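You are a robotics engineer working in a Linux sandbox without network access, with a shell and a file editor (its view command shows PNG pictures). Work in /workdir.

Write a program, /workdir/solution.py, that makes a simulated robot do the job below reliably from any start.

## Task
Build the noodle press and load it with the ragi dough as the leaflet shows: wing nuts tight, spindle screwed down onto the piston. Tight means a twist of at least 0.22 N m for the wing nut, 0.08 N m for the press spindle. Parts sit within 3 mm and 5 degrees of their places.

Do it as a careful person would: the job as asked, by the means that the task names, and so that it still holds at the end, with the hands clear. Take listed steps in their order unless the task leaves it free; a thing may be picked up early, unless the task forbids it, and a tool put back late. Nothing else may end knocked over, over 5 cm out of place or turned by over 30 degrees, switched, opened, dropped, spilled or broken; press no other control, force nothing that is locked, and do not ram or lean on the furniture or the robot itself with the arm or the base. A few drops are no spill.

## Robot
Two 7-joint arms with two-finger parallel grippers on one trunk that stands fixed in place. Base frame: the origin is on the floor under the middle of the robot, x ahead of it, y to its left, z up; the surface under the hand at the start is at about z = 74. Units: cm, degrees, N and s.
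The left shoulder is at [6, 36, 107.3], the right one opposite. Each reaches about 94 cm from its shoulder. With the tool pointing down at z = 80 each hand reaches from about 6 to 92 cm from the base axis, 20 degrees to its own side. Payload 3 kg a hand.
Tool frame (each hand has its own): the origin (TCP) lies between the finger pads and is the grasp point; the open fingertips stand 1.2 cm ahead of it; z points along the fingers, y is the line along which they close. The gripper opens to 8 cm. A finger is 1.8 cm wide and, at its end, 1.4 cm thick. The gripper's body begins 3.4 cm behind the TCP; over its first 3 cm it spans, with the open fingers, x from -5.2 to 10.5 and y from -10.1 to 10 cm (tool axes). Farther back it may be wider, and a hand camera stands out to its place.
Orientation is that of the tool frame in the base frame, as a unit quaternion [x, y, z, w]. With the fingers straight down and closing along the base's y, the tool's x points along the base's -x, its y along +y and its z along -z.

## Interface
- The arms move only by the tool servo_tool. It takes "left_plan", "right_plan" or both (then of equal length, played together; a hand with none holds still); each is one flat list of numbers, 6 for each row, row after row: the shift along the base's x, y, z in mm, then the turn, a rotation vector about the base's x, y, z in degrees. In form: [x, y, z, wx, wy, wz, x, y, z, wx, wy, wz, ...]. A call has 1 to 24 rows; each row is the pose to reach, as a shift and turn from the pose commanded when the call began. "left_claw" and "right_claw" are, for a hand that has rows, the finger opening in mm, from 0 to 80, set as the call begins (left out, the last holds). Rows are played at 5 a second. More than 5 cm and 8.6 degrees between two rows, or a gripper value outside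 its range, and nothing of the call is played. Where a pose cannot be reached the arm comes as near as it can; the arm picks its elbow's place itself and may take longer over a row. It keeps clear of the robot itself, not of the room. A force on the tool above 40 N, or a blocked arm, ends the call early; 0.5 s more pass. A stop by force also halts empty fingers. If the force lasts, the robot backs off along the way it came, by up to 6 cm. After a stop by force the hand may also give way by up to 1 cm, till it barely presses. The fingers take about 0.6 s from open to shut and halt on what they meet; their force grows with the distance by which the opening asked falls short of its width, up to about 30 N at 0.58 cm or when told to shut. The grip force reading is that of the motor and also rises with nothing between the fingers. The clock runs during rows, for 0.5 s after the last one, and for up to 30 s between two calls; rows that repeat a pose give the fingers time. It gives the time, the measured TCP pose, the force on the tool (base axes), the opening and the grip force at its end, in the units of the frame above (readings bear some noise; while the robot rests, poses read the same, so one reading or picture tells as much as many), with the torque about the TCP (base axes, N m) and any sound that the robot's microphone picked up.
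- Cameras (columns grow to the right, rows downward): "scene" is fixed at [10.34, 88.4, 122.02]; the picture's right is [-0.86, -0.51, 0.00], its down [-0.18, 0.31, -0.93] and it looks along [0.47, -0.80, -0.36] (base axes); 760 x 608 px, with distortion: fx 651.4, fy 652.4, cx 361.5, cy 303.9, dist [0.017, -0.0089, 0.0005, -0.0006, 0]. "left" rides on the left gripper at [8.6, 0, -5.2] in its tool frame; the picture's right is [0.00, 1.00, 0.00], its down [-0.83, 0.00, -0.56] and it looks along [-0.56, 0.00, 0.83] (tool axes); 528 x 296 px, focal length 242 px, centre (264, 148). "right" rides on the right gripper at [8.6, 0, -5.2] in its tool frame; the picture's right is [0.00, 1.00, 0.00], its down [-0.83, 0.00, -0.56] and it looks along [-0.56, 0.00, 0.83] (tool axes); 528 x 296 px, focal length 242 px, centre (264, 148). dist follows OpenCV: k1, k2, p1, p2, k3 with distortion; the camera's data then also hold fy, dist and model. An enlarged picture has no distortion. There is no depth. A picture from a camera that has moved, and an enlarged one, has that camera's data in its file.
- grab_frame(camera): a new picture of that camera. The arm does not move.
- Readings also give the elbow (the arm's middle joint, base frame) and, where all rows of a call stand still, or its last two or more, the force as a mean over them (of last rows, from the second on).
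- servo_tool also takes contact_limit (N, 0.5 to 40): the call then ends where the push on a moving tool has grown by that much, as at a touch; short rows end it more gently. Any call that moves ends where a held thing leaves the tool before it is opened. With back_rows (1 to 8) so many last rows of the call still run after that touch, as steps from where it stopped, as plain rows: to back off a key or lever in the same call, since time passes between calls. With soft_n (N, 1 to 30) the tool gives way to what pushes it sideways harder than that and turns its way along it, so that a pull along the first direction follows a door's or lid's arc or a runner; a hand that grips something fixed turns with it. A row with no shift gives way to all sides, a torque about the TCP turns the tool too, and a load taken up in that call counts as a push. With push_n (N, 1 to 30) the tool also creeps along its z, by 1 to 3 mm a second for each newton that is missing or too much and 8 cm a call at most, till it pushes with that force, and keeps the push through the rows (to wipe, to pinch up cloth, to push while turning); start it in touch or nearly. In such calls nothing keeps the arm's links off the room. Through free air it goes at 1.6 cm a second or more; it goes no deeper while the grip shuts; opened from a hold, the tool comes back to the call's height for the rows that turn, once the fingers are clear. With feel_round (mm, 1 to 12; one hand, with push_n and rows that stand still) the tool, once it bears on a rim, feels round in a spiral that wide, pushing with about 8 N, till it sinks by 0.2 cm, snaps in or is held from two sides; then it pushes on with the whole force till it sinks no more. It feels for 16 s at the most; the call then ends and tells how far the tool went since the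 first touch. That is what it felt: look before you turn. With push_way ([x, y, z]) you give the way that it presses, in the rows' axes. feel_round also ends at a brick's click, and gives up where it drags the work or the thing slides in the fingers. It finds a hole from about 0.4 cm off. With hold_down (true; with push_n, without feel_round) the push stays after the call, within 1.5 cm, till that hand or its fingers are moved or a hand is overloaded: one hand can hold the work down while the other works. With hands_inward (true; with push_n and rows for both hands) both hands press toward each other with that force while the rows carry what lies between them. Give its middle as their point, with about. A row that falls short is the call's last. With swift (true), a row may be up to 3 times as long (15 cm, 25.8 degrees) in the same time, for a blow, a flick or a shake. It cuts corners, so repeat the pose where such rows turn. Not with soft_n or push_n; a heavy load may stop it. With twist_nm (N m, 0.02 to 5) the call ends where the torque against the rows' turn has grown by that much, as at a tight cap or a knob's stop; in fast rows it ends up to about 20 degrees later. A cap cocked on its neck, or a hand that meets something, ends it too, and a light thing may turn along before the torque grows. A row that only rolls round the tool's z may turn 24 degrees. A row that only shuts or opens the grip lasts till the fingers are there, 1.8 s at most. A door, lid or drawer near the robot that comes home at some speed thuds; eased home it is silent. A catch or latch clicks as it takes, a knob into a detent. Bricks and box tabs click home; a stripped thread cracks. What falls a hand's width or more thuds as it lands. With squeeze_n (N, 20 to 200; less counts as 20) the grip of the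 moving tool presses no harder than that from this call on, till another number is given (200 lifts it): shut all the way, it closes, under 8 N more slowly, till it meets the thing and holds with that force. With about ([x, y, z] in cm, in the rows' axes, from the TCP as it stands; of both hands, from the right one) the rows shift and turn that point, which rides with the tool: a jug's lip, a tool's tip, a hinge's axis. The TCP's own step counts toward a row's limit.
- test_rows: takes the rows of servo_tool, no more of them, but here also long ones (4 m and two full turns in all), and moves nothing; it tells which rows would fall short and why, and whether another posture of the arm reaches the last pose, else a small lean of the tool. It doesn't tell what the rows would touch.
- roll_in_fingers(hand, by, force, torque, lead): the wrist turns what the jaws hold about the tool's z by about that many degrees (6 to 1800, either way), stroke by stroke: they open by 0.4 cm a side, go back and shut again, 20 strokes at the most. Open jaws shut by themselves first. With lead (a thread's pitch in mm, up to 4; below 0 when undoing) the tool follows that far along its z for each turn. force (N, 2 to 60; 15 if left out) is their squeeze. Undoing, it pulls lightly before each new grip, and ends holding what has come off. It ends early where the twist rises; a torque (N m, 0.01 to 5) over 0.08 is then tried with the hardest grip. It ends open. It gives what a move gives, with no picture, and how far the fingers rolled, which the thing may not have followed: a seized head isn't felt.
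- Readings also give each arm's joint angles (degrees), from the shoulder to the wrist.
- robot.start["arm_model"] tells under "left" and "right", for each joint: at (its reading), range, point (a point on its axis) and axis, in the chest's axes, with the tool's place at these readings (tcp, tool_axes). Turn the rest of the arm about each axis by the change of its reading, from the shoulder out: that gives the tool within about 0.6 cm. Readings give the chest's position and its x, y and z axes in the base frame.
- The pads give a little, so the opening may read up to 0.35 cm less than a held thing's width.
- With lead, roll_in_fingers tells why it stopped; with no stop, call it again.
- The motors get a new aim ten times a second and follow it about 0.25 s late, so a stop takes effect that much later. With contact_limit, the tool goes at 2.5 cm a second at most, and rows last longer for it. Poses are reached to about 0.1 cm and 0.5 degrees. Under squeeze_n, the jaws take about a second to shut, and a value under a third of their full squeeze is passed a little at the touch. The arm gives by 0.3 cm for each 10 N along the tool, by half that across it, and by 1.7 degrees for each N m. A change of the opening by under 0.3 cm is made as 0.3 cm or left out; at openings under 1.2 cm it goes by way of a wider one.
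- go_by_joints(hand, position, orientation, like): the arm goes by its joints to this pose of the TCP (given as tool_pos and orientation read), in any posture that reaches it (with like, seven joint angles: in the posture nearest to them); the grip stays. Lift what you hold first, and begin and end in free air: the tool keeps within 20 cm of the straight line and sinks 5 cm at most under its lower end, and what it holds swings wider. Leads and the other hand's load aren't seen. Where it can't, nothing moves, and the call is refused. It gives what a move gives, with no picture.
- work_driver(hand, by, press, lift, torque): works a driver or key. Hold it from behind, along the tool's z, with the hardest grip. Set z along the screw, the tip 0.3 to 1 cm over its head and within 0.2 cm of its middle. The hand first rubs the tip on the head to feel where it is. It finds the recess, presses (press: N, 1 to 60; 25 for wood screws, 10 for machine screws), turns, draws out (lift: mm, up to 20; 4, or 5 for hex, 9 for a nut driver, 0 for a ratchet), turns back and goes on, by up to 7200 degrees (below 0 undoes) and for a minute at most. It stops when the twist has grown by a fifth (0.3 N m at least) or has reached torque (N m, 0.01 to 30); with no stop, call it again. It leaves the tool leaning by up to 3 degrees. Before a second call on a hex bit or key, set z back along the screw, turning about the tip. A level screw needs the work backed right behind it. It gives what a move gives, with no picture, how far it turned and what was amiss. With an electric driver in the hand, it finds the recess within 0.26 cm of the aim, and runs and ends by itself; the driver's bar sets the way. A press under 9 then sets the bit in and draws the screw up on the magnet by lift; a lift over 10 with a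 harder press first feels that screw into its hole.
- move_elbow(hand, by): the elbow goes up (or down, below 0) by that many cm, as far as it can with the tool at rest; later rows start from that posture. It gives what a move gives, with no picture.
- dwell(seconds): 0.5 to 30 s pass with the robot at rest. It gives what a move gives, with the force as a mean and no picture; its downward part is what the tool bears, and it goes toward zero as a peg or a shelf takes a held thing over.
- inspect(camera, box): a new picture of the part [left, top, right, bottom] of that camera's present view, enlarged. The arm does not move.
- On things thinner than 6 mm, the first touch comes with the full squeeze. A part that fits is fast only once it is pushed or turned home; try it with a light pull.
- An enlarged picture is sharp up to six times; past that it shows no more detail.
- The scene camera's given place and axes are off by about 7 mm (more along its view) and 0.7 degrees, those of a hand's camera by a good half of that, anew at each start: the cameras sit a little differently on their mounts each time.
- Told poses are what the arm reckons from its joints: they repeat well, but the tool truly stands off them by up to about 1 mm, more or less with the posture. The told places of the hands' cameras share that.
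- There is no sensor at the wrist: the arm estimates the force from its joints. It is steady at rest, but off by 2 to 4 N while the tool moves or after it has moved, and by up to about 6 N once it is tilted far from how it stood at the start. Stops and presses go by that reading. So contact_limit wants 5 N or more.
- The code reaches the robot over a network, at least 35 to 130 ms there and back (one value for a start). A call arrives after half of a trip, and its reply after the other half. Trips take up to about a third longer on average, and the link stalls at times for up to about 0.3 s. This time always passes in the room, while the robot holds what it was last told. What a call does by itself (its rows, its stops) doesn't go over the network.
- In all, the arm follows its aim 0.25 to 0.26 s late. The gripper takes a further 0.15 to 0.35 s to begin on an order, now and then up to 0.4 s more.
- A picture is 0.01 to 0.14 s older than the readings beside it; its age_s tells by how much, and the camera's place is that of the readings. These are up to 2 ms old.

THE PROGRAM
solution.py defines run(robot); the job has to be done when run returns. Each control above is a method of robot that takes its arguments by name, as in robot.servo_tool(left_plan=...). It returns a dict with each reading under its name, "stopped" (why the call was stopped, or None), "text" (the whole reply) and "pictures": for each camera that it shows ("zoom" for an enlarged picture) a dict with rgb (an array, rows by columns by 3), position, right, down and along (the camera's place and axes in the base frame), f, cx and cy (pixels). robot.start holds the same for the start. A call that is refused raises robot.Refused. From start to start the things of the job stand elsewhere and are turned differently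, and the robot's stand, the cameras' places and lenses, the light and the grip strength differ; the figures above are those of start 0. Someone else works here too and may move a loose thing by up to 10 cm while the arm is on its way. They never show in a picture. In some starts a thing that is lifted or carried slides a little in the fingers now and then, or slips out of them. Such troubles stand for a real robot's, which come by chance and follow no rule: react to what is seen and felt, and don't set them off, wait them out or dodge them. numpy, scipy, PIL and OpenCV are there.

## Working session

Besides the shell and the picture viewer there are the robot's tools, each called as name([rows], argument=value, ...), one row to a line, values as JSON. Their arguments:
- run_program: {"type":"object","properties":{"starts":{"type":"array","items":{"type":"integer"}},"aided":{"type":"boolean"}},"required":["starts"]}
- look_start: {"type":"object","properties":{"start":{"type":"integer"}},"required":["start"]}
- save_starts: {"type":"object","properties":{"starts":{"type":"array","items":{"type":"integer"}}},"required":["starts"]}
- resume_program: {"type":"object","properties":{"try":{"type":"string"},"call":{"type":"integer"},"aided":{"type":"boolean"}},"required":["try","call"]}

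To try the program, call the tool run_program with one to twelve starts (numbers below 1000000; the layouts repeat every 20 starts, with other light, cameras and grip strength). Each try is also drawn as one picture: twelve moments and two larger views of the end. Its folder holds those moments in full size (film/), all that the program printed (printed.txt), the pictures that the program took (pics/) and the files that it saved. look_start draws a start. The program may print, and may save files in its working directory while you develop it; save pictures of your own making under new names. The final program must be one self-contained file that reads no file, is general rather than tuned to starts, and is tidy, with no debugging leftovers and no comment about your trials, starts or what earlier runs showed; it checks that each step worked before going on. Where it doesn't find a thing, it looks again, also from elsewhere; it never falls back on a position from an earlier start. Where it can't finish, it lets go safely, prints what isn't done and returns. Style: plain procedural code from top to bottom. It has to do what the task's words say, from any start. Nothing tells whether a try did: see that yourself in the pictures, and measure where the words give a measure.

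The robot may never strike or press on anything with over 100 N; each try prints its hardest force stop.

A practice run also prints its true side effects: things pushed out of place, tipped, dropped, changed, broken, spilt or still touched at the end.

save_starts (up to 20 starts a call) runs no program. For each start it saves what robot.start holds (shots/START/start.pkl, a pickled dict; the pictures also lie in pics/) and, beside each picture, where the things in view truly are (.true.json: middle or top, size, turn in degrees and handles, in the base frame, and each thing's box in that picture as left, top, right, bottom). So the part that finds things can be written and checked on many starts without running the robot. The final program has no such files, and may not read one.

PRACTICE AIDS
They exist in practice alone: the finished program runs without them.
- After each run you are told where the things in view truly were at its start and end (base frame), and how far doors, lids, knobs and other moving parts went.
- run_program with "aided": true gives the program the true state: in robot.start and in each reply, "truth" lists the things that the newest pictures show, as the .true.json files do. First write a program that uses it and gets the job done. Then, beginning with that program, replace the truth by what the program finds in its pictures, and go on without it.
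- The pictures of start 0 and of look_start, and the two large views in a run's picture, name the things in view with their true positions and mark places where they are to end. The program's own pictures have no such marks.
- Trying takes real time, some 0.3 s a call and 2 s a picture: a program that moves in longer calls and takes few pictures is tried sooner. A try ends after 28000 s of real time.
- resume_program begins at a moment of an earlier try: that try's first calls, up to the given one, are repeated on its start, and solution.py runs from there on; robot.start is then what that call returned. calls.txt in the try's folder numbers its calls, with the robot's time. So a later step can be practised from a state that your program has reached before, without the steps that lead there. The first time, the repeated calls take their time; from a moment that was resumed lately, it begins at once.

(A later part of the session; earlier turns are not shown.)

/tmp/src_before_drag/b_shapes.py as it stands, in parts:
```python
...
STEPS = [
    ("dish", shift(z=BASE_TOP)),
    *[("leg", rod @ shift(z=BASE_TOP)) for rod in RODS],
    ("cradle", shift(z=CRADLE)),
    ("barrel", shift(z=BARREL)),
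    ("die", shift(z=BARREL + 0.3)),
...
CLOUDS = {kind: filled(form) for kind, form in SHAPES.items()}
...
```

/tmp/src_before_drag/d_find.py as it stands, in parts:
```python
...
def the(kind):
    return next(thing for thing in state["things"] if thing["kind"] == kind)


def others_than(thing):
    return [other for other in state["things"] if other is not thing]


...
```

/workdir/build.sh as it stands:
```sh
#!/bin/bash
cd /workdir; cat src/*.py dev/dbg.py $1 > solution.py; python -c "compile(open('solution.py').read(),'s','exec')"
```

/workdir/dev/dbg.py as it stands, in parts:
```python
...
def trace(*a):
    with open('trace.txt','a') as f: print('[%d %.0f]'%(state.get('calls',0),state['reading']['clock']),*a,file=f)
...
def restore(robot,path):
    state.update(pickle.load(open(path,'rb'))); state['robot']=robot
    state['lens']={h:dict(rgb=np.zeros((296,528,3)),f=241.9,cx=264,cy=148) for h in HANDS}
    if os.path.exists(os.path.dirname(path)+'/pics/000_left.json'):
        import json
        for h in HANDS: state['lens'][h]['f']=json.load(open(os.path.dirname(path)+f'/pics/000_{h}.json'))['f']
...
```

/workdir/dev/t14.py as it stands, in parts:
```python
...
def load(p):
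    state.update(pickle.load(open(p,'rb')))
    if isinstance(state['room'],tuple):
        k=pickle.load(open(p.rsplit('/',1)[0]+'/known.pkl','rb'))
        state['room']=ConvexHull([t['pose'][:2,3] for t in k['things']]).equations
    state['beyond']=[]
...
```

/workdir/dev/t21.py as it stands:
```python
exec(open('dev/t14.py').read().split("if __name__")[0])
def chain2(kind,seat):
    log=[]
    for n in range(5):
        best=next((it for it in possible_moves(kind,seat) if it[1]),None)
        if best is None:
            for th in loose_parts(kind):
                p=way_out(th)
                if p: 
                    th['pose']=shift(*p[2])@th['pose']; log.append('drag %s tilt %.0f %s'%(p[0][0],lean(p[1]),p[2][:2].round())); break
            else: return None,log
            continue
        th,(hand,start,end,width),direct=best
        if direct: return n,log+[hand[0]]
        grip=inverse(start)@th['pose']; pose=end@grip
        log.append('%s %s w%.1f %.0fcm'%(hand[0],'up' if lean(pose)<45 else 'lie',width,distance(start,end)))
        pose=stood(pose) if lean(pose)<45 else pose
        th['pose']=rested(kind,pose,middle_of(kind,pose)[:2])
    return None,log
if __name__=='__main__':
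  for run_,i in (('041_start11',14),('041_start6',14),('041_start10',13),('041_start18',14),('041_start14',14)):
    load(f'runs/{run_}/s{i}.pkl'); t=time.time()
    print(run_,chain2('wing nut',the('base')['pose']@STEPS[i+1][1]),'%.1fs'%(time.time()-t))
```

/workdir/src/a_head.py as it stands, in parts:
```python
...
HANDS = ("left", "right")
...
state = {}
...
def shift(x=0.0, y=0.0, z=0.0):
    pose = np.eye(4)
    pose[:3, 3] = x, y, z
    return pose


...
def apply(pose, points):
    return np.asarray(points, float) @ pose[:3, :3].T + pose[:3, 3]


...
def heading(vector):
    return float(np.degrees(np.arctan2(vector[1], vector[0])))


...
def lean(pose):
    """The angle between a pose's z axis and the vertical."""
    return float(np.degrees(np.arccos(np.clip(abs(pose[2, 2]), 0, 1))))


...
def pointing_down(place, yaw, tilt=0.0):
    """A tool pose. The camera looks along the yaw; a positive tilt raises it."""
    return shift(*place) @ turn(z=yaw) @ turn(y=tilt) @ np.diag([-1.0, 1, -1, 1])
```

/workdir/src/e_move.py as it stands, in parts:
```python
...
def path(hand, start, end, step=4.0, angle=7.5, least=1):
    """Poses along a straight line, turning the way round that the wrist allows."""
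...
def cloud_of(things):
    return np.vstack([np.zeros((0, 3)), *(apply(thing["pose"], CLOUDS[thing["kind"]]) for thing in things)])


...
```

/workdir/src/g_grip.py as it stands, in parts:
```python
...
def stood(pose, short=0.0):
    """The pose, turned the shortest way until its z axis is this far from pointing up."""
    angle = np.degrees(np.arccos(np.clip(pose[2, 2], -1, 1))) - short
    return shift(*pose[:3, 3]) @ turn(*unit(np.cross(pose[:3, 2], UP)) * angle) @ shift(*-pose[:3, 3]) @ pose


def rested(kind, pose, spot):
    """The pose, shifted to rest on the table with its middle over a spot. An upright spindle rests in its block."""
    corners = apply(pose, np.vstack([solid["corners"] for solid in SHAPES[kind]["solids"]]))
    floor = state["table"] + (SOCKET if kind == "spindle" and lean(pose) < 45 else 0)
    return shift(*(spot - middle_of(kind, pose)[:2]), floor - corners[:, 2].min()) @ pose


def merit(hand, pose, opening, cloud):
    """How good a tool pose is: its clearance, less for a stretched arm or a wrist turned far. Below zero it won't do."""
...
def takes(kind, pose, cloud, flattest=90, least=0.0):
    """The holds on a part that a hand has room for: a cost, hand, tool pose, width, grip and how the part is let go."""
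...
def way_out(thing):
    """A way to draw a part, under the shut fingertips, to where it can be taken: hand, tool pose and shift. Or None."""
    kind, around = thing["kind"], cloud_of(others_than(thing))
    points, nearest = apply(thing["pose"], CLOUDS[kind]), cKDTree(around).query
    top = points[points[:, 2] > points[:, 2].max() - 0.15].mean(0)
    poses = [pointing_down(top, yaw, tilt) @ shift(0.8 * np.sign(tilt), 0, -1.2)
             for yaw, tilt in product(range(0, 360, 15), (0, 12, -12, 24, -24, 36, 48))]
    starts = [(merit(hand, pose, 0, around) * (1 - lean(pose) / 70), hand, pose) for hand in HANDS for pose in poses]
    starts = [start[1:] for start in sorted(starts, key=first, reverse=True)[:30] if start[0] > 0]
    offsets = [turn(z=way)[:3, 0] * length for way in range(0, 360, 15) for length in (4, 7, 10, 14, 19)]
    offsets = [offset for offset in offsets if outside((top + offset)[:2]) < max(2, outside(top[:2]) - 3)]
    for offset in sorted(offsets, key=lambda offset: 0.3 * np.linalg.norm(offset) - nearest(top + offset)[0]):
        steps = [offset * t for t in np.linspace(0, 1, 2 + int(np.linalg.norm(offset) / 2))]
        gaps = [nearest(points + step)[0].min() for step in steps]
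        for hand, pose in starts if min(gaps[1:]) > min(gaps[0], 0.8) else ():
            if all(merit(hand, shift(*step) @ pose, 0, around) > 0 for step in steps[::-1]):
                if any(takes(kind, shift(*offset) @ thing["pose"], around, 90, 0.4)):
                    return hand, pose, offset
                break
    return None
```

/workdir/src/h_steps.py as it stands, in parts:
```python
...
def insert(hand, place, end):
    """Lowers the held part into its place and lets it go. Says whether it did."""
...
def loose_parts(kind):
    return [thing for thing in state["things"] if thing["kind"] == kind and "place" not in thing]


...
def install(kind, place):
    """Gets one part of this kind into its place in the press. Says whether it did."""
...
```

```bash
cd /workdir && cat src/d_find.py
```

```text
# ---------------------------------------------------------------- finding things on the table

def lying(radius, length):
    return shift(z=radius) @ turn(y=90) @ shift(z=-length / 2)


# The ways in which each thing can rest: its pose over a point of the table, the height of its
# plainest edges, and the turn after which it looks the same again (0 if it is round).
RESTS = {
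    "leaflet": [(np.eye(4), 0.3, 360)],
    "base": [(np.eye(4), 1.4, 120)],
    "cradle": [(shift(z=1.4), 2.2, 120), (np.eye(4), PLATE, 120)],
    "head plate": [(np.eye(4), PLATE, 120)],
    "dish": [(np.eye(4), 2.37, 0)],
    "spindle": [(shift(z=SOCKET), SPINDLE_BAR + SOCKET, 180), (turn(y=-2) @ lying(0.85, 8.4) @ turn(z=90), 0.9, 360)],
    "barrel": [(np.eye(4), 6.0, 0), (shift(z=3.0) @ turn(y=96) @ shift(z=-3), 3.0, 360)],
    "dough": [(shift(z=0.4), 3.3, 0), (np.eye(4), 2.9, 0), (lying(1.92, 3.1), 1.92, 180)],
    "piston": [(np.eye(4), 0.9, 0), (shift(z=1.92) @ turn(y=125) @ shift(z=-0.92), 1.9, 360)],
    "die": [(np.eye(4), 1.2, 0)],
    "leg": [(np.eye(4), LEG, 0), (lying(1.15, LEG), 1.15, 180)],
    "sleeve": [(np.eye(4), SLEEVE, 0), (lying(0.9, SLEEVE), 0.9, 180)],
    "wing nut": [(lying(0.86, 2.2) @ turn(z=90), 1.0, 360), (np.eye(4), 1.3, 180)],
}
WORK_AREA = (15, 100, -55, 85)
COUNTS = {"leg": 3, "sleeve": 3, "wing nut": 3}
HOLDERS = {"cradle": "pad", "dough": "saucer", "spindle": "block"}
COLOURS = {"leaflet": "pale", "base": "green", "cradle": "brass", "head plate": "brass", "dish": "steel",
           "spindle": "brown", "barrel": "brass", "dough": "brown", "piston": "brass", "die": "steel",
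           "leg": "black", "sleeve": "steel", "wing nut": "steel"}


def colour_of(picture, form, pose):
    """Warmth, greenness and lightness just inside a shape's edges, against the picture as a whole."""
    edges = outline_of(form, apply(inverse(pose), camera(picture)[:3, 3]))
    edges = edges[(edges[:, 6:9] != edges[:, 9:12]).any(1)]
    pixels = project(picture, apply(pose, edges[:, :3] - 0.12 * (edges[:, 6:9] + edges[:, 9:12])))[0]
    pixels = pixels[in_frame(picture, pixels)]
    if len(pixels) < 5:
        return np.zeros(3)
    inside = sample(picture["smooth"], pixels[None])[0]
    around = picture["smooth"][::8, ::8].reshape(-1, 3)
    around = around[np.ptp(around, axis=1) <= max(0.5, np.percentile(np.ptp(around, axis=1), 10))]
    mix = np.array([[1, 0, -1], [-1, 1, 0], [1, 1, 1]]).T / [1 + TINT, 1 + TINT, 3]
    return np.median(inside @ mix, axis=0) - np.median(around @ mix, axis=0)


def has_colour(picture, kind, pose):
    warm, green, light = colour_of(picture, SHAPES[kind], pose)
    return {"green": green > 0.06, "brass": warm > 0.5, "brown": 0.15 < warm < 0.8 and green < -0.08,
            "black": light < -0.25 and abs(warm) < 0.3, "pale": light > 0.1 and warm < 0.5,
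            "steel": warm < 0.4 and abs(green) < 0.15 and light > -0.3}[COLOURS[kind]]


def edge_map(picture, height, area, cell):
    """The edge directions of a picture laid onto a level plane, as doubled angles."""
    xs, ys = np.arange(area[0], area[1], cell), np.arange(area[2], area[3], cell)
    pixels = project(picture, np.stack(np.broadcast_arrays(xs[:, None], ys[None], height), -1))[0]
    flat = cv2.GaussianBlur(sample(picture["smooth"], pixels), (0, 0), 0.8)
    dx, dy = cv2.Sobel(flat, -1, 0, 1) / 8, cv2.Sobel(flat, -1, 1, 0) / 8
    cosine, sine = (dx * dx - dy * dy).sum(2), 2 * (dx * dy).sum(2)
    power = np.hypot(cosine, sine) + 1e-9
    scale = in_frame(picture, pixels) / (power + 0.03 * np.sqrt(power))
    return (cosine * scale).astype(np.float32), (sine * scale).astype(np.float32)


def stencil(form, pose, level, cell):
    """The doubled angles of a shape's edges near one height, as seen from straight above."""
    edges = outline_of(form, apply(inverse(pose), [0, 0, 200.0]))
    points, directions = apply(pose, edges[:, :3]), edges[:, 3:6] @ pose[:3, :3].T
    keep = (np.abs(points[:, 2] - level) < 0.95) & (np.abs(directions[:, 2]) < 0.7)
    cells = np.round(points[keep, :2] / cell).astype(int)
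    angles = 2 * np.arctan2(directions[keep, 0], -directions[keep, 1])
    half = np.abs(cells).max()
    layers = np.zeros((2, 2 * half + 1, 2 * half + 1), np.float32)
    for layer, values in zip(layers, (np.cos(angles), np.sin(angles))):
        np.add.at(layer, tuple((cells + half).T), values / len(cells))
    return layers


def covered_area(picture, height, limits):
    eye = camera(picture)
    size = np.array(picture["rgb"].shape[1::-1])
    rays = np.c_[(np.array([[0, 0], [0, 1], [1, 0], [1, 1]]) * size - picture["centre"]) / picture["f"], np.ones(4)]
    rays = rays @ eye[:3, :3].T
    corners = eye[:3, 3] + rays * ((height - eye[2, 3]) / np.minimum(rays[:, 2], -0.2))[:, None]
    low, high = np.maximum(corners.min(0)[:2], limits[::2]), np.minimum(corners.max(0)[:2], limits[1::2])
    return low[0], high[0], low[1], high[1]


def candidates(picture, kind, rest, limits):
    """Poses at which a thing's plainest edges would explain edges of the picture, with their scores."""
    resting, level, period = rest
    form = SHAPES[kind]
    cell = 0.12 if form["radius"] < 4.5 else 0.2 if form["radius"] < 20 else 0.35
    area = covered_area(picture, state["table"] + level, limits)
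    if min(area[1] - area[0], area[3] - area[2]) < 2:
        return []
    maps = edge_map(picture, state["table"] + level, area, cell)
    yaws = np.arange(0, period, 100 * cell / form["radius"] * 1.8) if period and kind != "base" else [0.0]
    if kind == "leaflet":
        yaws = np.arange(-30, 30.1, 1.5)
    best, best_yaw = np.full(maps[0].shape, -1.0), np.zeros(maps[0].shape)
    for yaw in yaws:
        layers = stencil(form, turn(z=yaw) @ resting, level, cell)
        score = sum(cv2.filter2D(a, -1, b, borderType=cv2.BORDER_CONSTANT) for a, b in zip(maps, layers))
        best_yaw[score > best] = yaw
        best = np.maximum(best, score)
    window = np.ones((2 * int(1.0 / cell) + 1,) * 2, np.uint8)
    peaks = np.argwhere((best >= cv2.dilate(best, window)) & (best > 0.18))
    found = []
    for i, j in sorted(peaks, key=lambda peak: -best[tuple(peak)])[:12]:
        pose = shift(area[0] + i * cell, area[2] + j * cell, state["table"]) @ turn(z=best_yaw[i, j]) @ resting
        if has_colour(picture, kind, pose):
            found.append((float(best[i, j]), pose))
    return found


def showing(pictures, kind, pose):
    """The pictures in which a thing at this pose would show."""
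    if kind == "leaflet":
        return [p for p in pictures if len(visible_edges(p, SHAPES[kind], pose)[0]) > 15]
    return [p for p in pictures if in_frame(p, project(p, middle_of(kind, pose))[0])]


def the(kind):
    return next(thing for thing in state["things"] if thing["kind"] == kind)


def others_than(thing):
    return [other for other in state["things"] if other is not thing]


def apart_from(thing):
    """The other things, leaving out the holder on which this one stands."""
    return [other for other in others_than(thing) if other["kind"] != HOLDERS.get(thing["kind"])
            or distance(other["pose"], thing["pose"]) > 1.5 or lean(thing["pose"]) > 10]


def solids_of(things):
    return [(SHAPES[thing["kind"]], thing["pose"]) for thing in things]


def refined(pictures, kind, pose, others, reach=0.5):
    """Fits a thing that rests on the table. Gives its pose and the share of its edges that were matched."""
    form, blockers = SHAPES[kind], solids_of(others)
    if kind == "leaflet":
        return fit(pictures, form, pose, [2, 2, 0.05, 0.05, 0.5, 5], 2 * reach, pose, blockers)
    frame = shift(*apply(pose, form["middle"])) @ turn(z=heading(pose[:3, 2]))
    if kind == "wing nut" and lean(pose) > 45:
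        return fit(pictures, form, pose, [1, 1, 0.1, 8, 1, 15], reach, frame, blockers)
    if kind == "spindle" and lean(pose) < 45:
        blockers.append((SHAPES["block"], shift(z=-SOCKET) @ pose))
    rise = 0.3 if kind in ("dough", "spindle") else 0.1
    return fit(pictures, form, pose, [1, 1, rise, 0.2, 0.2, 15], reach, frame, blockers)


def overlaps(kind, pose, others):
    """Whether a thing at this pose would stand in the place of another one."""
    points = apply(pose, np.vstack([SHAPES[kind]["edges"][::5, :3], SHAPES[kind]["middle"]]))
    for form, other in solids_of(others):
        local = apply(inverse(other), points)
        if form is SHAPES[kind] and np.linalg.norm(local[-1] - form["middle"]) < 1.2:
            return True
        if np.linalg.norm(local - form["middle"], axis=1).min() < form["radius"]:
            if min(gap_to(solid, local).min() for solid in form["solids"]) < -0.25:
                return True
    return False


def distinct(kind, results):
    kept = []
    for share, pose in sorted(results, key=first, reverse=True):
        if not overlaps(kind, pose, [{"kind": kind, "pose": other} for _, other in kept]):
            kept.append((share, pose))
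    return kept


def find(pictures, kind, others, limits=WORK_AREA, rests=None):
    """Everything in the pictures that could be of this kind, as (share of matched edges, pose), the best first."""
    seen = sorted(((score, number, pose) for number, rest in enumerate(rests or RESTS[kind]) for picture in pictures
                   for score, pose in candidates(picture, kind, rest, limits)), key=first, reverse=True)
    tried, results = [], []
    for _, number, pose in seen:
        if len(tried) >= 6 + 4 * COUNTS.get(kind, 1):
            break
        if any(number == n and distance(pose, p) < 1.0 for n, p in tried) or overlaps(kind, pose, others):
            continue
        views = showing(pictures, kind, pose)
        middle = apply(pose, [SHAPES[kind]["middle"]])
        if all(any(hidden(form, other, camera(p)[:3, 3], middle, 0)[0] for form, other in solids_of(others)) for p in views):
            continue
        tried.append((number, pose))
        if kind == "leaflet":
            pose = best_shift(views, SHAPES[kind], pose, np.arange(-30, 30, 0.4)[:, None] * pose[:3, 1], 0.6)[0]
        pose, share = refined(showing(pictures, kind, pose), kind, pose, others)
        if not overlaps(kind, pose, others):
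            results.append((share, pose))
    return distinct(kind, results)


def find_leaning(pictures, kind, others, limits):
    """Like find, for a part that may lean on something or lie on the press."""
    form, (x, y), results = SHAPES[kind], the("base")["pose"][:2, 3], []
    tilts = [np.eye(4), *(turn(z=a) @ turn(y=b) @ turn(z=-a) for a in range(0, 360, 45) for b in (11, 26))]
    press = max(limits[0], x - 10), min(limits[1], x + 10), max(limits[2], y - 10), min(limits[3], y + 10)
    for height, area in ((1.0, limits), (CRADLE + 2, press), (HEAD + 0.5, press)):
        seen = [(score, picture, level + height, pose) for resting, level, period in RESTS[kind] for picture in pictures
                for score, pose in candidates(picture, kind, (shift(z=height) @ resting, level + height, period), area)]
        for _, picture, level, pose in sorted(seen, key=first, reverse=True)[:10]:
            pivot = shift(*middle_of(kind, pose)[:2], state["table"] + level)
            ray = pivot[:3, 3] - camera(picture)[:3, 3]
            shifts = np.arange(-2.5, 2.6, 0.2)[:, None] * ray / ray[2]
            pose = max((best_shift(pictures, form, pivot @ tilt @ inverse(pivot) @ pose, shifts, 0.2) for tilt in tilts), key=share_of)[0]
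            pose, share = fit(pictures, form, pose, [1, 1, 1, 12, 12, 12], 0.6, shift(*middle_of(kind, pose)), solids_of(others))
            points = apply(pose, CLOUDS[kind])
            printed = np.median(gap_to(SHAPES["leaflet"]["solids"][0], apply(inverse(the("leaflet")["pose"]), points))) < 2.5
            if not printed and not overlaps(kind, pose, others) and points[:, 2].min() > state["table"] - 0.3:
                results.append((share, pose))
    return distinct(kind, results)
```

```bash
cd /workdir && cat > dev/t22.py <<'EOF'
exec(open('dev/t14.py').read().split("if __name__")[0])
load('runs/041_start6/s14.pkl')
thing=loose_parts('wing nut')[0]
print(the('base')['pose'][:3,3], thing['pose'].round(2), the('leaflet')['pose'].round(2))
kind, around = thing["kind"], cloud_of(others_than(thing))
points, nearest = apply(thing["pose"], CLOUDS[kind]), cKDTree(around).query
top = points[points[:, 2] > points[:, 2].max() - 0.15].mean(0)
print('top',top,nearest(points)[0].min())
poses = [pointing_down(top, yaw, tilt) @ shift(0.8 * np.sign(tilt), 0, -1.2)
         for yaw, tilt in product(range(0, 360, 15), (0, 12, -12, 24, -24, 36, 48))]
starts = [(merit(hand, pose, 0, around) * (1 - lean(pose) / 70), hand, pose) for hand in HANDS for pose in poses]
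for m,h,p in sorted(starts,key=first,reverse=True)[:12]: print('%.2f'%m,h,'lean %.0f'%lean(p),'yaw %.0f'%(heading(p[:3,1])-90))
import matplotlib; matplotlib.use('Agg'); import matplotlib.pyplot as plt
plt.figure(figsize=(8,8)); plt.scatter(around[:,0],around[:,1],c=around[:,2],s=2); plt.scatter(points[:,0],points[:,1],c='r',s=2); plt.axis('equal'); plt.colorbar(); plt.savefig('/tmp/m1.png')
EOF
python dev/t22.py
```

```text
[46.492 19.663 74.091] [[ 0.39  0.49  0.78 61.65]
 [ 0.92 -0.2  -0.34 27.32]
 [-0.01  0.85 -0.53 75.33]
 [ 0.    0.    0.    1.  ]] [[ 1.   -0.03  0.02 67.91]
 [ 0.03  1.    0.   28.62]
 [-0.02 -0.    1.   74.08]
 [ 0.    0.    0.    1.  ]]
top [62.115 27.165 75.983] 3.841488476457851
1.23 left lean 12 yaw -15
1.23 left lean 12 yaw 0
1.20 left lean 12 yaw 15
0.96 left lean 24 yaw 0
0.94 left lean 24 yaw -15
0.93 left lean 24 yaw 15
0.93 left lean 0 yaw 0
0.91 left lean 0 yaw 15
0.78 left lean 0 yaw -15
0.57 left lean 0 yaw -135
0.42 left lean 24 yaw 30
0.24 left lean 24 yaw -60Traceback (most recent call last):
  File "/workdir/dev/t22.py", line 13, in <module>
    import matplotlib; matplotlib.use('Agg'); import matplotlib.pyplot as plt
    ^^^^^^^^^^^^^^^^^
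ModuleNotFoundError: No module named 'matplotlib'
```

```bash
cd /workdir && cat > /tmp/e.py <<'EOF'
import sys; sys.path.insert(0,'/workdir/dev'); from sub import *
sub('g_grip.py','''                if any(takes(kind, shift(*offset) @ thing["pose"], around, 90, 0.4)):''','''                if any(takes(kind, shift(*offset) @ pressed, around, 90, 0.4)):''')
sub('g_grip.py','''    top = points[points[:, 2] > points[:, 2].max() - 0.15].mean(0)
''','''    top = points[points[:, 2] > points[:, 2].max() - 0.15].mean(0)
    pressed = rested(kind, stood(thing["pose"], 90), top[:2]) if thing["pose"][2, 2] < 0 else thing["pose"]
''')
EOF
python /tmp/e.py; sed -i "s/th\['pose'\]=shift(\*p\[2\])@th\['pose'\];/th['pose']=shift(*p[2])@(rested(kind,stood(th['pose'],90),middle_of(kind,th['pose'])[:2]) if th['pose'][2,2]<0 else th['pose']);/" dev/t21.py; python dev/t21.py
```

```text
041_start11 (2, ['drag l tilt 0 [-3. 10.]', 'l up w4.1 31cm', 'l']) 11.8s
041_start6 (3, ['drag l tilt 12 [-3.  6.]', 'l lie w4.1 31cm', 'r up w4.1 1cm', 'r']) 2.9s
041_start10 (1, ['r up w4.1 23cm', 'r']) 0.5s
041_start18 (2, ['l lie w4.1 12cm', 'r up w4.1 0cm', 'r']) 1.5s
041_start14 (1, ['r up w4.1 3cm', 'r']) 0.5s
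```

```bash
cd /workdir && cat > dev/x20.py <<'EOF'
def run(robot):
    restore(robot,PKL); state['reading']={**state['reading'],**robot.start}; state['aim']={}; state['beyond']=[]
    for t in state['things']: t.setdefault('missed',[])
    ok=install(*STEPS[N])
    trace('RESULT',ok)
PKL='/workdir/runs/041_start11/s14.pkl'; N=15
EOF
./build.sh dev/x20.py; grep -n "saved s14" runs/041_start11/trace.txt runs/041_start6/trace.txt
```

```text
runs/041_start11/trace.txt:304:[779 1099] saved s14 at call 779
runs/041_start6/trace.txt:453:[1111 1653] saved s14 at call 1111
```

resume_program(try="041_start11", call=779, aided=true)

```text
start 11: the program ran to its end; ended at 1359 s after 161 calls; force stops 0; side effects: none; picture: runs/045_start11/film.png
truly, at the start (base frame, cm): press base middle [63.0, 25.0, 82.0], turned -90.0 degrees; steel noodle dish middle [44.9, 20.7, 75.2], turned 39.0 degrees; barrel cradle middle [72.2, 43.9, 75.8], turned -99.0 degrees; head plate middle [74.3, 61.3, 75.0], turned 4.0 degrees; press barrel middle [62.9, -18.5, 77.0], turned -113.0 degrees; noodle die middle [60.0, -6.4, 74.6], turned 125.0 degrees; ragi dough middle [49.1, 4.3, 75.9], turned -96.0 degrees; brass piston middle [52.1, -4.8, 75.6], turned -78.0 degrees; black press leg middle [76.2, 21.2, 76.7], turned 104.0 degrees; steel press sleeve middle [47.2, -11.3, 77.1], turned -72.0 degrees; black press leg middle [64.8, 11.5, 76.7], turned -20.0 degrees; steel press sleeve middle [84.0, 1.1, 77.1], turned 145.0 degrees; black press leg middle [78.0, 14.8, 76.7], turned -84.0 degrees; steel press sleeve middle [73.5, -5.0, 77.1], turned -53.0 degrees; wing nut middle [81.3, 26.6, 74.9], turned -137.0 degrees; wing nut middle [70.2, 6.3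, 74.9], turned -129.0 degrees
truly, at the end (base frame, cm): press base middle [62.9, 25.1, 82.0], turned -90.0 degrees; steel noodle dish middle [63.0, 25.0, 77.0], turned -16.0 degrees; barrel cradle middle [64.7, 25.0, 81.7], turned -90.0 degrees; head plate middle [62.0, 26.5, 89.3], turned 30.0 degrees; press barrel middle [62.9, 25.0, 83.9], turned -25.0 degrees; brass piston middle [62.9, 24.9, 86.1], turned -19.0 degrees; black press leg middle [59.5, 19.2, 78.5], turned 83.0 degrees; steel press sleeve middle [69.8, 25.0, 85.2], turned -37.0 degrees; black press leg middle [69.7, 25.0, 78.5], turned -12.0 degrees; steel press sleeve middle [59.6, 30.9, 85.2], turned 157.0 degrees; black press leg middle [59.6, 31.0, 78.5], turned -58.0 degrees; steel press sleeve middle [59.5, 19.2, 85.2], turned -40.0 degrees; wing nut middle [59.5, 19.2, 90.2], turned -179.0 degrees; wing nut middle [69.7, 25.0, 90.2], turned 8.0 degrees; wing nut middle [59.6, 31.0, 90.1], turned 8.0 degrees; press spindle middle [48.7, 54.3, 79.0], turned -54.0 degrees
```

```bash
cd /workdir && cut -c1-220 runs/045_start11/trace.txt | head -70; ls runs/045_start11/film runs/045_start11/*.jpg | head -50
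```

```text
[779 1099] DRAG left  81.55  26.03  76.95 rv [ 23.49 178.46   0.  ] lean 0 [-2.59  9.66  0.  ]
[786 1122] sight wing nut  -0.13   0.01   0.10 rv [-0.24  2.5  -0.14] 0.96
[788 1125] sight wing nut  -0.03   0.04   0.05 rv [-0.19  0.36 -0.66] 0.91
[790 1129] STOP stopped in row 8 (left hand): the force on the tool changed by as much as was asked; the commanded p
[790 1129] on it -0.00 p [81.57 26.16 76.94] rv [  1.15   0.11 -12.17] F [2.1, -0.5, 1.3] Tz 0.15 gap 0.0 19.0
[791 1131] MOVED wing nut [79.  36.  74.8] 90 was [array([81.3, 26.6, 74.9]), array([70.2,  6.3, 74.9]), array([70.2,  6.2, 77.9])]
[791 1131] drawn p [79.12 35.68 76.93] rv [  0.8   -0.46 -11.93] F [0.5, -4.8, 8.5] Tz 0.02 gap 0.0 18.9
[801 1145] spot find wing nut [78.77 36.04 74.92] lean 90 0.76
[801 1145] spot find wing nut [77.17 35.29 75.04] lean 0 0.31
[801 1145] spot find wing nut [87.07 32.66 75.08] lean 0 0.22
[801 1145] LOOKED wing nut True near [79.42 35.5  74.9 ] est [78.77 36.04 74.92] 90 [([78.9, 36.1, 74.9], 90), ([69.8, 25.0, 90.2], 0)]
[801 1145] relay wing nut left cost -0.09 lean 26 tool 13>51 width 4.1 [78.41 36.42 75.53] [70.31  6.25 76.11]
[806 1153] sight wing nut  -0.07   0.02   0.05 rv [ 0.01  0.55 -0.16] 0.96
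[808 1156] sight wing nut  -0.01   0.05   0.08 rv [ 0.22 -0.42  0.55] 0.93
[810 1159] gripped p [78.49 36.49 75.55] rv [ -5.91 -12.4  -47.13] F [-1.0, -0.2, 1.6] Tz 0.13 gap 4.08 24.1
[811 1159] held wing nut   0.00  -0.02  -0.03 rv [ 0.48 -1.09 -0.05] 0.92 gap 4.08 TRUE err [-0.06  0.1   0.05] in tool [-0.4   0.04  0.76] tilt 90/88.7
[813 1160] held wing nut   0.00  -0.02  -0.06 rv [-0.17  1.13 -0.21] 0.92 gap 4.08 TRUE err [-0.06  0.01  0.19] in tool [-0.39 -0.07  0.84] tilt 90/89.8
[813 1160] way 13 16 16 16 21 21 21 21 21 21 6 6 6 6 5 5 5 5
[817 1168] held wing nut   0.00   0.01   0.04 rv [-0.29 -0.72 -0.71] 0.95 gap 4.08 TRUE err [-0.05  0.09  0.07] in tool [-0.38  0.03  0.77] tilt 26/26.7
[819 1172] STOP stopped in row 7 (left hand): the force on the tool changed by as much as was asked; the commanded p
[819 1172] put -0.04 p [70.33  6.28 76.09] rv [  56.21   28.61 -117.64] F [-2.5, 0.3, 1.6] Tz -0.12 gap 4.08 24.0
[826 1181] sight wing nut  -0.02  -0.09   0.10 rv [-0.01  0.02 -0.26] 0.93
[828 1184] sight wing nut   0.10   0.01   0.13 rv [ 0.02  0.01 -0.43] 0.86
[830 1187] gripped p [70.36  6.21 75.55] rv [  0.    -0.12 -37.92] F [-0.3, -1.2, -0.9] Tz 0.14 gap 1.67 24.1
[831 1187] held wing nut   0.00  -0.02  -0.01 rv [-0.48 -0.37 -0.38] 0.90 gap 1.67 TRUE err [ 0.03  0.01 -0.  ] in tool [ 0.04 -0.05  0.45] tilt 0/0.6
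[833 1188] held wing nut   0.00  -0.01   0.02 rv [-0.61 -0.3  -0.28] 0.94 gap 1.67 TRUE err [0.02 0.02 0.04] in tool [ 0.04 -0.03  0.51] tilt 0/1.3
[833 1188] way 4 4 4 10 15 15 15 15 19 19 19 19 20 20
[836 1194] held wing nut   0.00   0.08   0.01 rv [ 1.5  -0.12  0.59] 0.89 gap 1.67 TRUE err [ 0.1 -0.  -0. ] in tool [0.12 0.01 0.47] tilt 1/1.3
[838 1194] press   0.00   0.09  -0.03 rv [-0.01  0.01  0.44] 0.84
[839 1196] err [-0.01  0.04  0.38] [ 0.07 -0.02  0.12]
[840 1198] STOP stopped in row 7 (left hand): the force on the tool changed by as much as was asked; the commanded p
[841 1199] touch -0.10 p [59.58 19.2  91.45] rv [ 0.12  0.72 57.74] F [-2.5, 0.6, 7.2] Tz 0.1 gap 1.67 24.1
[843 1204] turned -0.15 p [59.58 19.17 91.4 ] rv [ -0.84   0.24 -62.42] F [1.2, -1.9, 0.5] Tz 0.11 gap 1.67 24.1
[844 1207] turned -0.20 p [59.54 19.18 91.35] rv [  1.6    0.36 177.7 ] F [0.3, -0.6, -1.1] Tz 0.1 gap 1.67 23.8
[845 1209] pull 0.01 p [59.54 19.18 91.36] rv [  1.6    0.53 177.82] F [1.8, -1.6, -11.8] Tz 0.11 gap 1.67 24.4
[852 1220] stroke left 0.68/0.74 j7 -133 p [59.51 19.17 91.32] rv [  -0.31   -0.16 -152.71] F [-1.1, -3.2, 1.7] Tz 0.0 gap 1.67 24.0
[858 1230] stroke left 0.62/0.61 j7 -133 p [59.48 19.15 91.19] rv [  -0.31   -0.31 -152.7 ] F [-1.7, -0.4, 0.7] Tz 0.13 gap 1.67 23.8
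[864 1241] stroke left 0.55/0.57 j7 -132 p [59.52 19.15 91.15] rv [  -0.47   -0.   -152.82] F [-2.1, -2.1, 1.5] Tz 0.07 gap 1.67 24.0
[870 1251] stroke left 0.49/0.55 j7 -132 p [59.48 19.15 91.13] rv [  -0.47   -0.   -152.93] F [-2.0, -1.0, 2.0] Tz 0.02 gap 1.67 24.5
[876 1262] stroke left 0.43/0.47 j7 -133 p [59.49 19.17 91.05] rv [  -0.47   -0.16 -152.82] F [-2.8, -0.2, 1.5] Tz 0.09 gap 1.67 24.2
[882 1272] stroke left 0.37/0.37 j7 -132 p [59.48 19.14 90.95] rv [  -0.47   -0.   -152.59] F [-2.8, 0.9, 1.7] Tz 0.02 gap 1.67 23.7
[888 1283] stroke left 0.30/0.34 j7 -132 p [59.5  19.17 90.92] rv [  -0.16   -0.16 -152.93] F [-2.5, -1.0, 0.1] Tz 0.05 gap 1.67 23.9
[894 1293] stroke left 0.24/0.26 j7 -132 p [59.51 19.18 90.84] rv [  -0.31   -0.   -152.93] F [-2.4, -0.4, -0.5] Tz 0.13 gap 1.67 24.1
[900 1305] stroke left 0.18/0.19 j7 -132 p [59.46 19.19 90.77] rv [  -0.16   -0.   -152.82] F [-1.9, 0.4, 0.8] Tz 0.03 gap 1.67 24.0
[906 1316] stroke left 0.12/0.17 j7 -132 p [59.48 19.19 90.75] rv [  -0.47   -0.   -152.82] F [-3.0, -0.2, 1.7] Tz 0.08 gap 1.67 23.9
[912 1328] stroke left 0.05/0.12 j7 -131 p [59.55 19.22 90.7 ] rv [  -0.16   -0.   -152.23] F [0.6, -1.4, 0.1] Tz 0.09 gap 1.7 24.2
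[918 1338] STOP stopped in row 7 (left hand): the torque grew by the amount asked; the commanded pose is now the mea
[918 1338] stroke left 0.06/0.06 j7 -10 p [59.53 19.18 90.64] rv [  0.    -0.23 -25.65] F [-0.2, -1.2, -1.0] Tz 0.07 gap 1.67 24.1
[921 1341] tighten [0.15, 0.21, 0.15] wanted 0.48 yaw 37
[925 1345] tighten [0.5, 0.51, 0.48] wanted 0.48 yaw 34
[929 1349] tighten [0.55, 0.51, 0.45] wanted 0.48 yaw 32
[933 1352] tighten [0.45, 0.39, 0.38] wanted 0.48 yaw 29
[937 1356] tighten [0.62, 0.61, 0.5] wanted 0.48 yaw 27
[940 1359] seated wing nut  -0.08   0.04   0.07 rv [-0.36 -0.47  1.15] 0.81
[940 1359] RESULT True
runs/045_start11/o0786_sight_wing_nut.jpg
runs/045_start11/o0788_sight_wing_nut.jpg
runs/045_start11/o0806_sight_wing_nut.jpg
runs/045_start11/o0808_sight_wing_nut.jpg
runs/045_start11/o0811_held_wing_nut.jpg
runs/045_start11/o0813_held_wing_nut.jpg
runs/045_start11/o0817_held_wing_nut.jpg
runs/045_start11/o0826_sight_wing_nut.jpg
runs/045_start11/o0828_sight_wing_nut.jpg
runs/045_start11/o0831_held_wing_nut.jpg
runs/045_start11/o0833_held_wing_nut.jpg
runs/045_start11/o0836_held_wing_nut.jpg
runs/045_start11/o0838_press.jpg
runs/045_start11/o0940_seated_wing_nut.jpg

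runs/045_start11/film:
00_0s.png
01_34s.png
02_82s.png
03_124s.png
04_212s.png
05_333s.png
06_460s.png
07_704s.png
08_824s.png
09_963s.png
10_1186s.png
11_1359s.png
```

```bash
cd /workdir && sed -i 's/041_start11/041_start6/' dev/x20.py && ./build.sh dev/x20.py
```

```text
(no output)
```

resume_program(try="041_start6", call=1111, aided=true)

```text
start 6: the program ran to its end; ended at 2003 s after 205 calls; force stops 4, the hardest at 40 N; side effects: none; picture: runs/046_start6/film.png
truly, at the start (base frame, cm): press base middle [46.5, 19.6, 82.0], turned -90.0 degrees; steel noodle dish middle [35.2, 35.7, 75.2], turned -86.0 degrees; barrel cradle middle [52.3, 43.6, 75.8], turned -82.0 degrees; head plate middle [49.9, 64.7, 75.0], turned 69.0 degrees; press barrel middle [46.3, 1.1, 77.0], turned 98.0 degrees; noodle die middle [57.8, -2.9, 74.6], turned -134.0 degrees; ragi dough middle [32.5, 3.0, 75.9], turned -96.0 degrees; brass piston middle [73.7, -1.4, 75.6], turned 6.0 degrees; black press leg middle [47.5, -8.4, 76.7], turned 54.0 degrees; steel press sleeve middle [51.6, 32.9, 77.1], turned 8.0 degrees; black press leg middle [64.2, 9.2, 76.7], turned 175.0 degrees; steel press sleeve middle [30.9, -14.9, 77.1], turned 100.0 degrees; black press leg middle [29.4, -7.8, 76.7], turned -158.0 degrees; steel press sleeve middle [63.5, 4.3, 77.1], turned -37.0 degrees; wing nut middle [50.9, -21.8, 74.9], turned 174.0 degrees; wing nut middle [39.9, -9.3, 74.9], turned -133.0 degrees
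truly, at the end (base frame, cm): press base middle [46.3, 19.8, 82.0], turned -89.0 degrees; steel noodle dish middle [46.2, 19.8, 77.0], turned -129.0 degrees; barrel cradle middle [48.0, 19.8, 81.7], turned -89.0 degrees; head plate middle [45.4, 21.2, 89.3], turned 31.0 degrees; press barrel middle [46.3, 19.8, 83.9], turned 117.0 degrees; noodle die middle [46.3, 19.7, 81.8], turned -103.0 degrees; brass piston middle [46.3, 19.7, 86.1], turned -25.0 degrees; black press leg middle [42.8, 25.5, 78.5], turned 100.0 degrees; steel press sleeve middle [51.7, 33.0, 77.1], turned 9.0 degrees; black press leg middle [43.0, 13.8, 78.5], turned -172.0 degrees; steel press sleeve middle [50.4, -1.3, 74.9], turned 19.0 degrees; black press leg middle [53.1, 20.0, 78.5], turned -115.0 degrees; steel press sleeve middle [53.1, 19.9, 85.2], turned -12.0 degrees; wing nut middle [53.1, 19.9, 90.2], turned -10.0 degrees; wing nut middle [43.0, 13.8, 90.1], turned 1.0 degrees; press spindle middle [32.7, 48.4, 79.0], turned -33.0 degrees
```

```bash
cd /workdir && cut -c1-200 runs/046_start6/trace.txt | grep -v "stroke\|tighten" | head -70
```

```text
[1111 1656] DRAG left  61.60  27.30  77.32 rv [ -21.94 -166.65   -2.31] lean 12 [-3.5   6.06  0.  ]
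[1112 1659] MOVED steel press sleeve [50.4 -1.3 74.9] 90 was [array([51.6, 32.9, 77.1]), array([ 30.9, -14.9,  77.1]), array([63.5,  4.3, 77.1])]
[1112 1659] MOVED wing nut [48.8 33.3 74.9] 90 was [array([ 50.9, -21.8,  74.9]), array([39.9, -9.3, 74.9]), array([ 50.9, -21.8,  77.8])]
[1118 1666] sight wing nut   0.03   0.51   0.82 rv [-0.    0.28 -0.21] 0.01
[1130 1682] spot find wing nut [48.89 33.3  74.93] lean 89 0.83
[1130 1682] spot find wing nut [51.24 32.74 74.82] lean 90 0.30
[1130 1682] spot find wing nut [48.76 30.63 74.87] lean 90 0.30
[1130 1682] LOOKED wing nut True near [61.65 27.32 75.33] est [48.89 33.3  74.93] 89 [([53.2, 19.9, 90.1], 0), ([48.8, 33.3, 74.9], 90)]
[1130 1682] relay wing nut left cost 2.01 lean 90 tool 13>13 width 1.4 [48.54 33.44 75.53] [49.85 57.36 75.48]
[1135 1692] sight wing nut  -0.03  -0.03   0.01 rv [-0.05 -0.27  0.05] 0.84
[1136 1694] STOP stopped in row 2 (left hand): the force on the tool changed by as much as was asked; the commanded p
[1137 1694] sight wing nut  -0.04  -0.03   0.02 rv [-0.12 -0.26 -0.11] 0.87
[1138 1695] STOP stopped in row 2 (left hand): the force on the tool changed by as much as was asked; the commanded p
[1139 1696] STOP stopped in row 3 (left hand): the force on the tool changed by as much as was asked; the commanded p
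[1139 1696] short  -1.39  -0.01  -5.83 rv [-0.7   0.32 -0.51] [22.1, 13.5, -17.7, 147.3, 40.4, 26.4, -134.4]
[1153 1717] spot find wing nut [48.85 33.26 74.96] lean 90 0.71
[1153 1717] spot find wing nut [33.08 21.9  75.15] lean 0 0.58
[1153 1717] spot find wing nut [50.2  33.3  75.03] lean 0 0.29
[1153 1717] LOOKED wing nut True near [47.84 33.51 74.94] est [48.85 33.26 74.96] 90 [([53.2, 19.9, 90.1], 0), ([48.8, 33.3, 74.9], 90)]
[1153 1717] relay wing nut left cost 2.21 lean 90 tool 23>23 width 1.4 [48.52 33.45 75.63] [49.88 57.57 75.55]
[1160 1730] sight wing nut  -0.01  -0.02   0.01 rv [ 0.17  0.85 -1.49] 0.93
[1161 1732] STOP stopped in row 2 (left hand): the force on the tool changed by as much as was asked; the commanded p
[1162 1732] sight wing nut   0.04  -0.01   0.01 rv [ 0.29 -0.28 -0.26] 0.95
[1163 1733] STOP stopped in row 2 (left hand): the force on the tool changed by as much as was asked; the commanded p
[1164 1734] STOP stopped in row 2 (left hand): the force on the tool changed by as much as was asked; the commanded p
[1164 1734] short   2.60   0.01  -5.44 rv [ 0.57 -1.56  0.44] [-8.9, 14.0, 8.0, 144.7, 40.2, 33.3, 40.7]
[1176 1751] spot find wing nut [48.85 33.25 74.95] lean 90 0.67
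[1176 1751] spot find wing nut [33.06 21.9  75.14] lean 0 0.56
[1176 1751] spot find wing nut [50.23 31.9  74.87] lean 90 0.37
[1176 1751] spot find_leaning wing nut [48.86 33.25 74.98] lean 89 0.68
[1176 1751] spot find_leaning wing nut [33.05 21.92 75.23] lean 22 0.60
[1176 1751] spot find_leaning wing nut [51.89 19.8  91.33] lean 36 0.30
[1176 1751] LOOKED wing nut True near [47.81 33.51 74.97] est [48.86 33.25 74.98] 89 [([53.2, 19.9, 90.1], 0), ([48.8, 33.3, 74.9], 90)]
[1176 1751] relay wing nut left cost 2.49 lean 90 tool 13>13 width 2.1 [48.54 33.37 75.53] [49.81 57.37 75.44]
[1181 1770] sight wing nut   0.06   0.01   0.05 rv [ 0.27 -0.25  1.48] 0.85
[1182 1773] STOP stopped in row 4 (left hand): the force on the tool changed by as much as was asked; the commanded p
[1183 1773] sight wing nut   0.04   0.01   0.02 rv [ 0.17  0.01 -0.49] 0.84
[1184 1774] STOP stopped in row 3 (left hand): the force on the tool changed by as much as was asked; the commanded p
[1185 1776] STOP stopped in row 5 (left hand): the force on the tool changed by as much as was asked; the commanded p
[1185 1776] short  -0.42   0.10  -1.62 rv [-0.36  0.4  -0.05] [10.0, 21.3, -6.0, 142.9, 27.4, 25.7, -151.2]
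[1198 1795] spot find wing nut [33.07 21.89 75.08] lean 0 0.70
[1198 1795] spot find wing nut [48.86 33.27 74.92] lean 90 0.68
[1198 1795] spot find wing nut [49.39 34.83 75.01] lean 0 0.22
[1198 1795] LOOKED wing nut True near [47.87 33.55 74.97] est [33.07 21.89 75.08] 0 [([53.2, 19.9, 90.1], 0), ([48.8, 33.3, 74.9], 90)]
[1207 1813] sight wing nut  -0.08   0.07   0.10 rv [ 0.01 -0.01  0.79] 0.92
[1209 1816] sight wing nut  -0.08  -0.01   0.11 rv [-0.01 -0.02 -0.75] 0.85
[1211 1820] gripped p [33.07 21.96 75.51] rv [ 0.12  0.   24.6 ] F [0.7, -0.5, -0.4] Tz -0.15 gap 1.65 45.4
[1212 1820] held wing nut   0.00   0.07  -0.00 rv [-1.79 -0.68 -0.08] 0.89 gap 1.65 TRUE err [-19.05   3.66   0.19] in tool [-19.02   3.76   0.63] tilt 90/1.9
[1214 1821] held wing nut   0.00   0.00  -0.02 rv [ 2.88 -0.12 -0.75] 0.84 gap 1.65 TRUE err [-19.07   3.7    3.16] in tool [-19.04   3.78   3.58] tilt 90/1.3
[1214 1821] way 13 14 16 16 16 16 16 16 16 16 16 16 16 16 16 18 19 19 19 19 19 19 19 19 20 20 20
[1218 1830] held wing nut   0.00  -0.09  -0.03 rv [-0.95 -0.26  0.43] 0.88 gap 1.65 TRUE err [11.76  1.32  2.69] in tool [11.79  1.31  3.08] tilt 0/1.0
[1220 1830] press  -0.10   0.23  -0.03 rv [0.   0.   0.49] 0.88
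[1221 1831] err [ 0.01 -0.08  0.36] [-0.16  0.09  0.01]
[1222 1834] STOP stopped in row 7 (right hand): the force on the tool changed by as much as was asked; the commanded 
[1223 1835] touch -0.13 p [43.02 13.9  91.34] rv [   1.2    -0.   -141.71] F [-0.3, -2.0, 4.4] Tz -0.01 gap 1.65 44.6
[1225 1840] turned -0.17 p [43.06 13.97 91.3 ] rv [-0.52 -1.17 98.11] F [1.9, 2.3, 1.8] Tz -0.08 gap 1.65 45.2
[1226 1843] turned -0.23 p [43.1  13.93 91.24] rv [  0.46  -1.27 -21.9 ] F [5.3, 0.8, -1.7] Tz 0.02 gap 1.65 45.3
[1227 1845] pull 0.00 p [43.1  13.93 91.24] rv [  0.58  -1.27 -21.9 ] F [6.1, 3.0, -9.1] Tz 0.02 gap 1.65 45.2
[1306 1992] STOP stopped in row 7 (right hand): the torque grew by the amount asked; the commanded pose is now the me
[1316 2002] seated wing nut   0.02  -0.17   0.01 rv [0.46 0.44 0.29] 0.89
[1316 2002] RESULT True
```

```bash
cd /workdir && ./build.sh dev/x0.py && python dev/t14.py 5 24 2>&1 | cut -c1-190 | tail -25; cat dev/sum.sh
```

```text
1 0.8218042850494385 ['relay wing nut right cost -0.30 lean 26 tool 13>52 width 4.1 [67.171 -4.109 75.533] [ 58.741 -10.178  76.093]']
start2 wing nut [30. 14.] r 23.1 near 1.3 -> 1 0.7s  right cost 0.03 lean 18 tool 46>26 width 4.1 
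start2 leg [39. 17.] r 13.7 near 1.9 -> 1 1.6s  left cost -0.35 lean 0 tool 13>77 width 2.3 
start2 spindle [61. -2.] r 23.7 near 2.2 -> 1 0.4s  left cost -0.52 lean 0 tool 37>51 width 1.4 
start7 dough [84.  2.] r 23.0 near 1.6 -> None 0.3s 
start7 wing nut [57. 31.] r 17.6 near 7.7 -> 1 1.3s  left cost -0.43 lean 10 tool 23>57 width 4.1 
start2 barrel [39. 11.] r 16.0 near 2.0 -> 1 1.3s  right cost 0.40 lean 0 tool 23>73 width 5.5 
start2 sleeve [53.  7.] r 13.2 near 3.5 -> 2 2.7s  right cost 1.91 lean 90 tool 0>0 width 6.2 | left cost -0.51 lean 0 tool 46>44 width 1.8 
start2 spindle [32. 37.] r 26.9 near 7.2 -> None 1.6s  left cost 1.44 lean 90 tool 13>11 width 1.4 | left cost 1.41 lean 90 tool 0>0 width 1.4 | left cost 1.41 lean 90 tool 0>0 width 1.4 | l
start2 spindle [47. 42.] r 22.4 near 1.1 -> 1 0.3s  left cost -0.28 lean 0 tool 13>75 width 1.4 
start2 dough [64. 28.] r 14.9 near 2.4 -> 2 2.3s  left cost 2.46 lean 90 tool 22>22 width 3.8 | left cost -0.43 lean 10 tool 23>57 width 3.8 
start2 sleeve [38. 27.] r 15.6 near 3.9 -> 1 1.2s  left cost -0.43 lean 0 tool 23>67 width 1.8 
start2 wing nut [37. 14.] r 16.2 near 2.7 -> 2 1.7s  right cost 1.54 lean 90 tool 46>46 width 4.1 | right cost -0.32 lean 18 tool 46>26 width 4.1 
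start7 piston [76. 21.] r 12.1 near 0.9 -> None 0.3s 
start2 spindle [37. 36.] r 22.5 near 7.2 -> 1 0.4s  left cost -0.52 lean 0 tool 37>51 width 1.4 
start2 piston [31. 38.] r 27.8 near 9.8 -> 2 2.3s  left cost 1.43 lean 90 tool 13>22 width 1.6 | left cost -0.41 lean 10 tool 46>34 width 1.6 
start2 barrel [54.  8.] r 12.2 near 0.4 -> 2 2.2s  right cost 1.91 lean 90 tool 0>6 width 6.0 | right cost -0.50 lean 0 tool 46>44 width 5.5 
start2 sleeve [33. 38.] r 26.8 near 8.2 -> 1 1.1s  left cost -0.50 lean 0 tool 46>44 width 1.8 
start1 sleeve [50. 31.] r 22.8 near 1.6 -> 2 2.3s  left cost 1.46 lean 90 tool 23>23 width 1.8 | left cost -0.50 lean 0 tool 46>44 width 1.8 
start2 sleeve [57. 32.] r 12.8 near 2.3 -> 2 2.4s  left cost 1.75 lean 90 tool 0>0 width 1.8 | left cost -0.51 lean 0 tool 46>44 width 1.8 
start2 wing nut [62. -5.] r 26.6 near 4.6 -> 2 1.5s  left cost 1.40 lean 90 tool 0>0 width 4.1 | left cost -0.43 lean 10 tool 23>57 width 4.1 
start7 barrel [43. 17.] r 22.9 near 1.7 -> 1 0.6s  right cost -0.36 lean 0 tool 23>73 width 5.5 
start2 wing nut [57. 31.] r 12.5 near 1.5 -> 2 1.9s  left cost 2.23 lean 90 tool 23>23 width 1.8 | left cost -0.43 lean 10 tool 23>57 width 4.1 
start7 sleeve [55. 13.] r 10.7 near 0.8 -> 2 3.0s  left cost 1.95 lean 90 tool 0>0 width 6.2 | left cost -0.43 lean 0 tool 23>67 width 1.8 
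start2 leg [36. 29.] r 19.3 near 4.0 -> 1 1.1s  left cost -0.43 lean 0 tool 23>67 width 2.3 
#!/bin/bash
# usage: sum.sh RUN
for d in /workdir/runs/$1_start*; do echo "-- $(basename $d): $(grep -c . $d/trace.txt) lines; $(grep '=====' $d/trace.txt | tail -1)"
grep -h "MOVED\|LOOKED\|left the tool\|\] short\|stuck\|heard\|DROP\|look_for_press\|row's line" $d/trace.txt | sed 's/; the commanded.*//; s/stopped in //' | cut -c1-${2:-170} | head -${3:-12}; done
```

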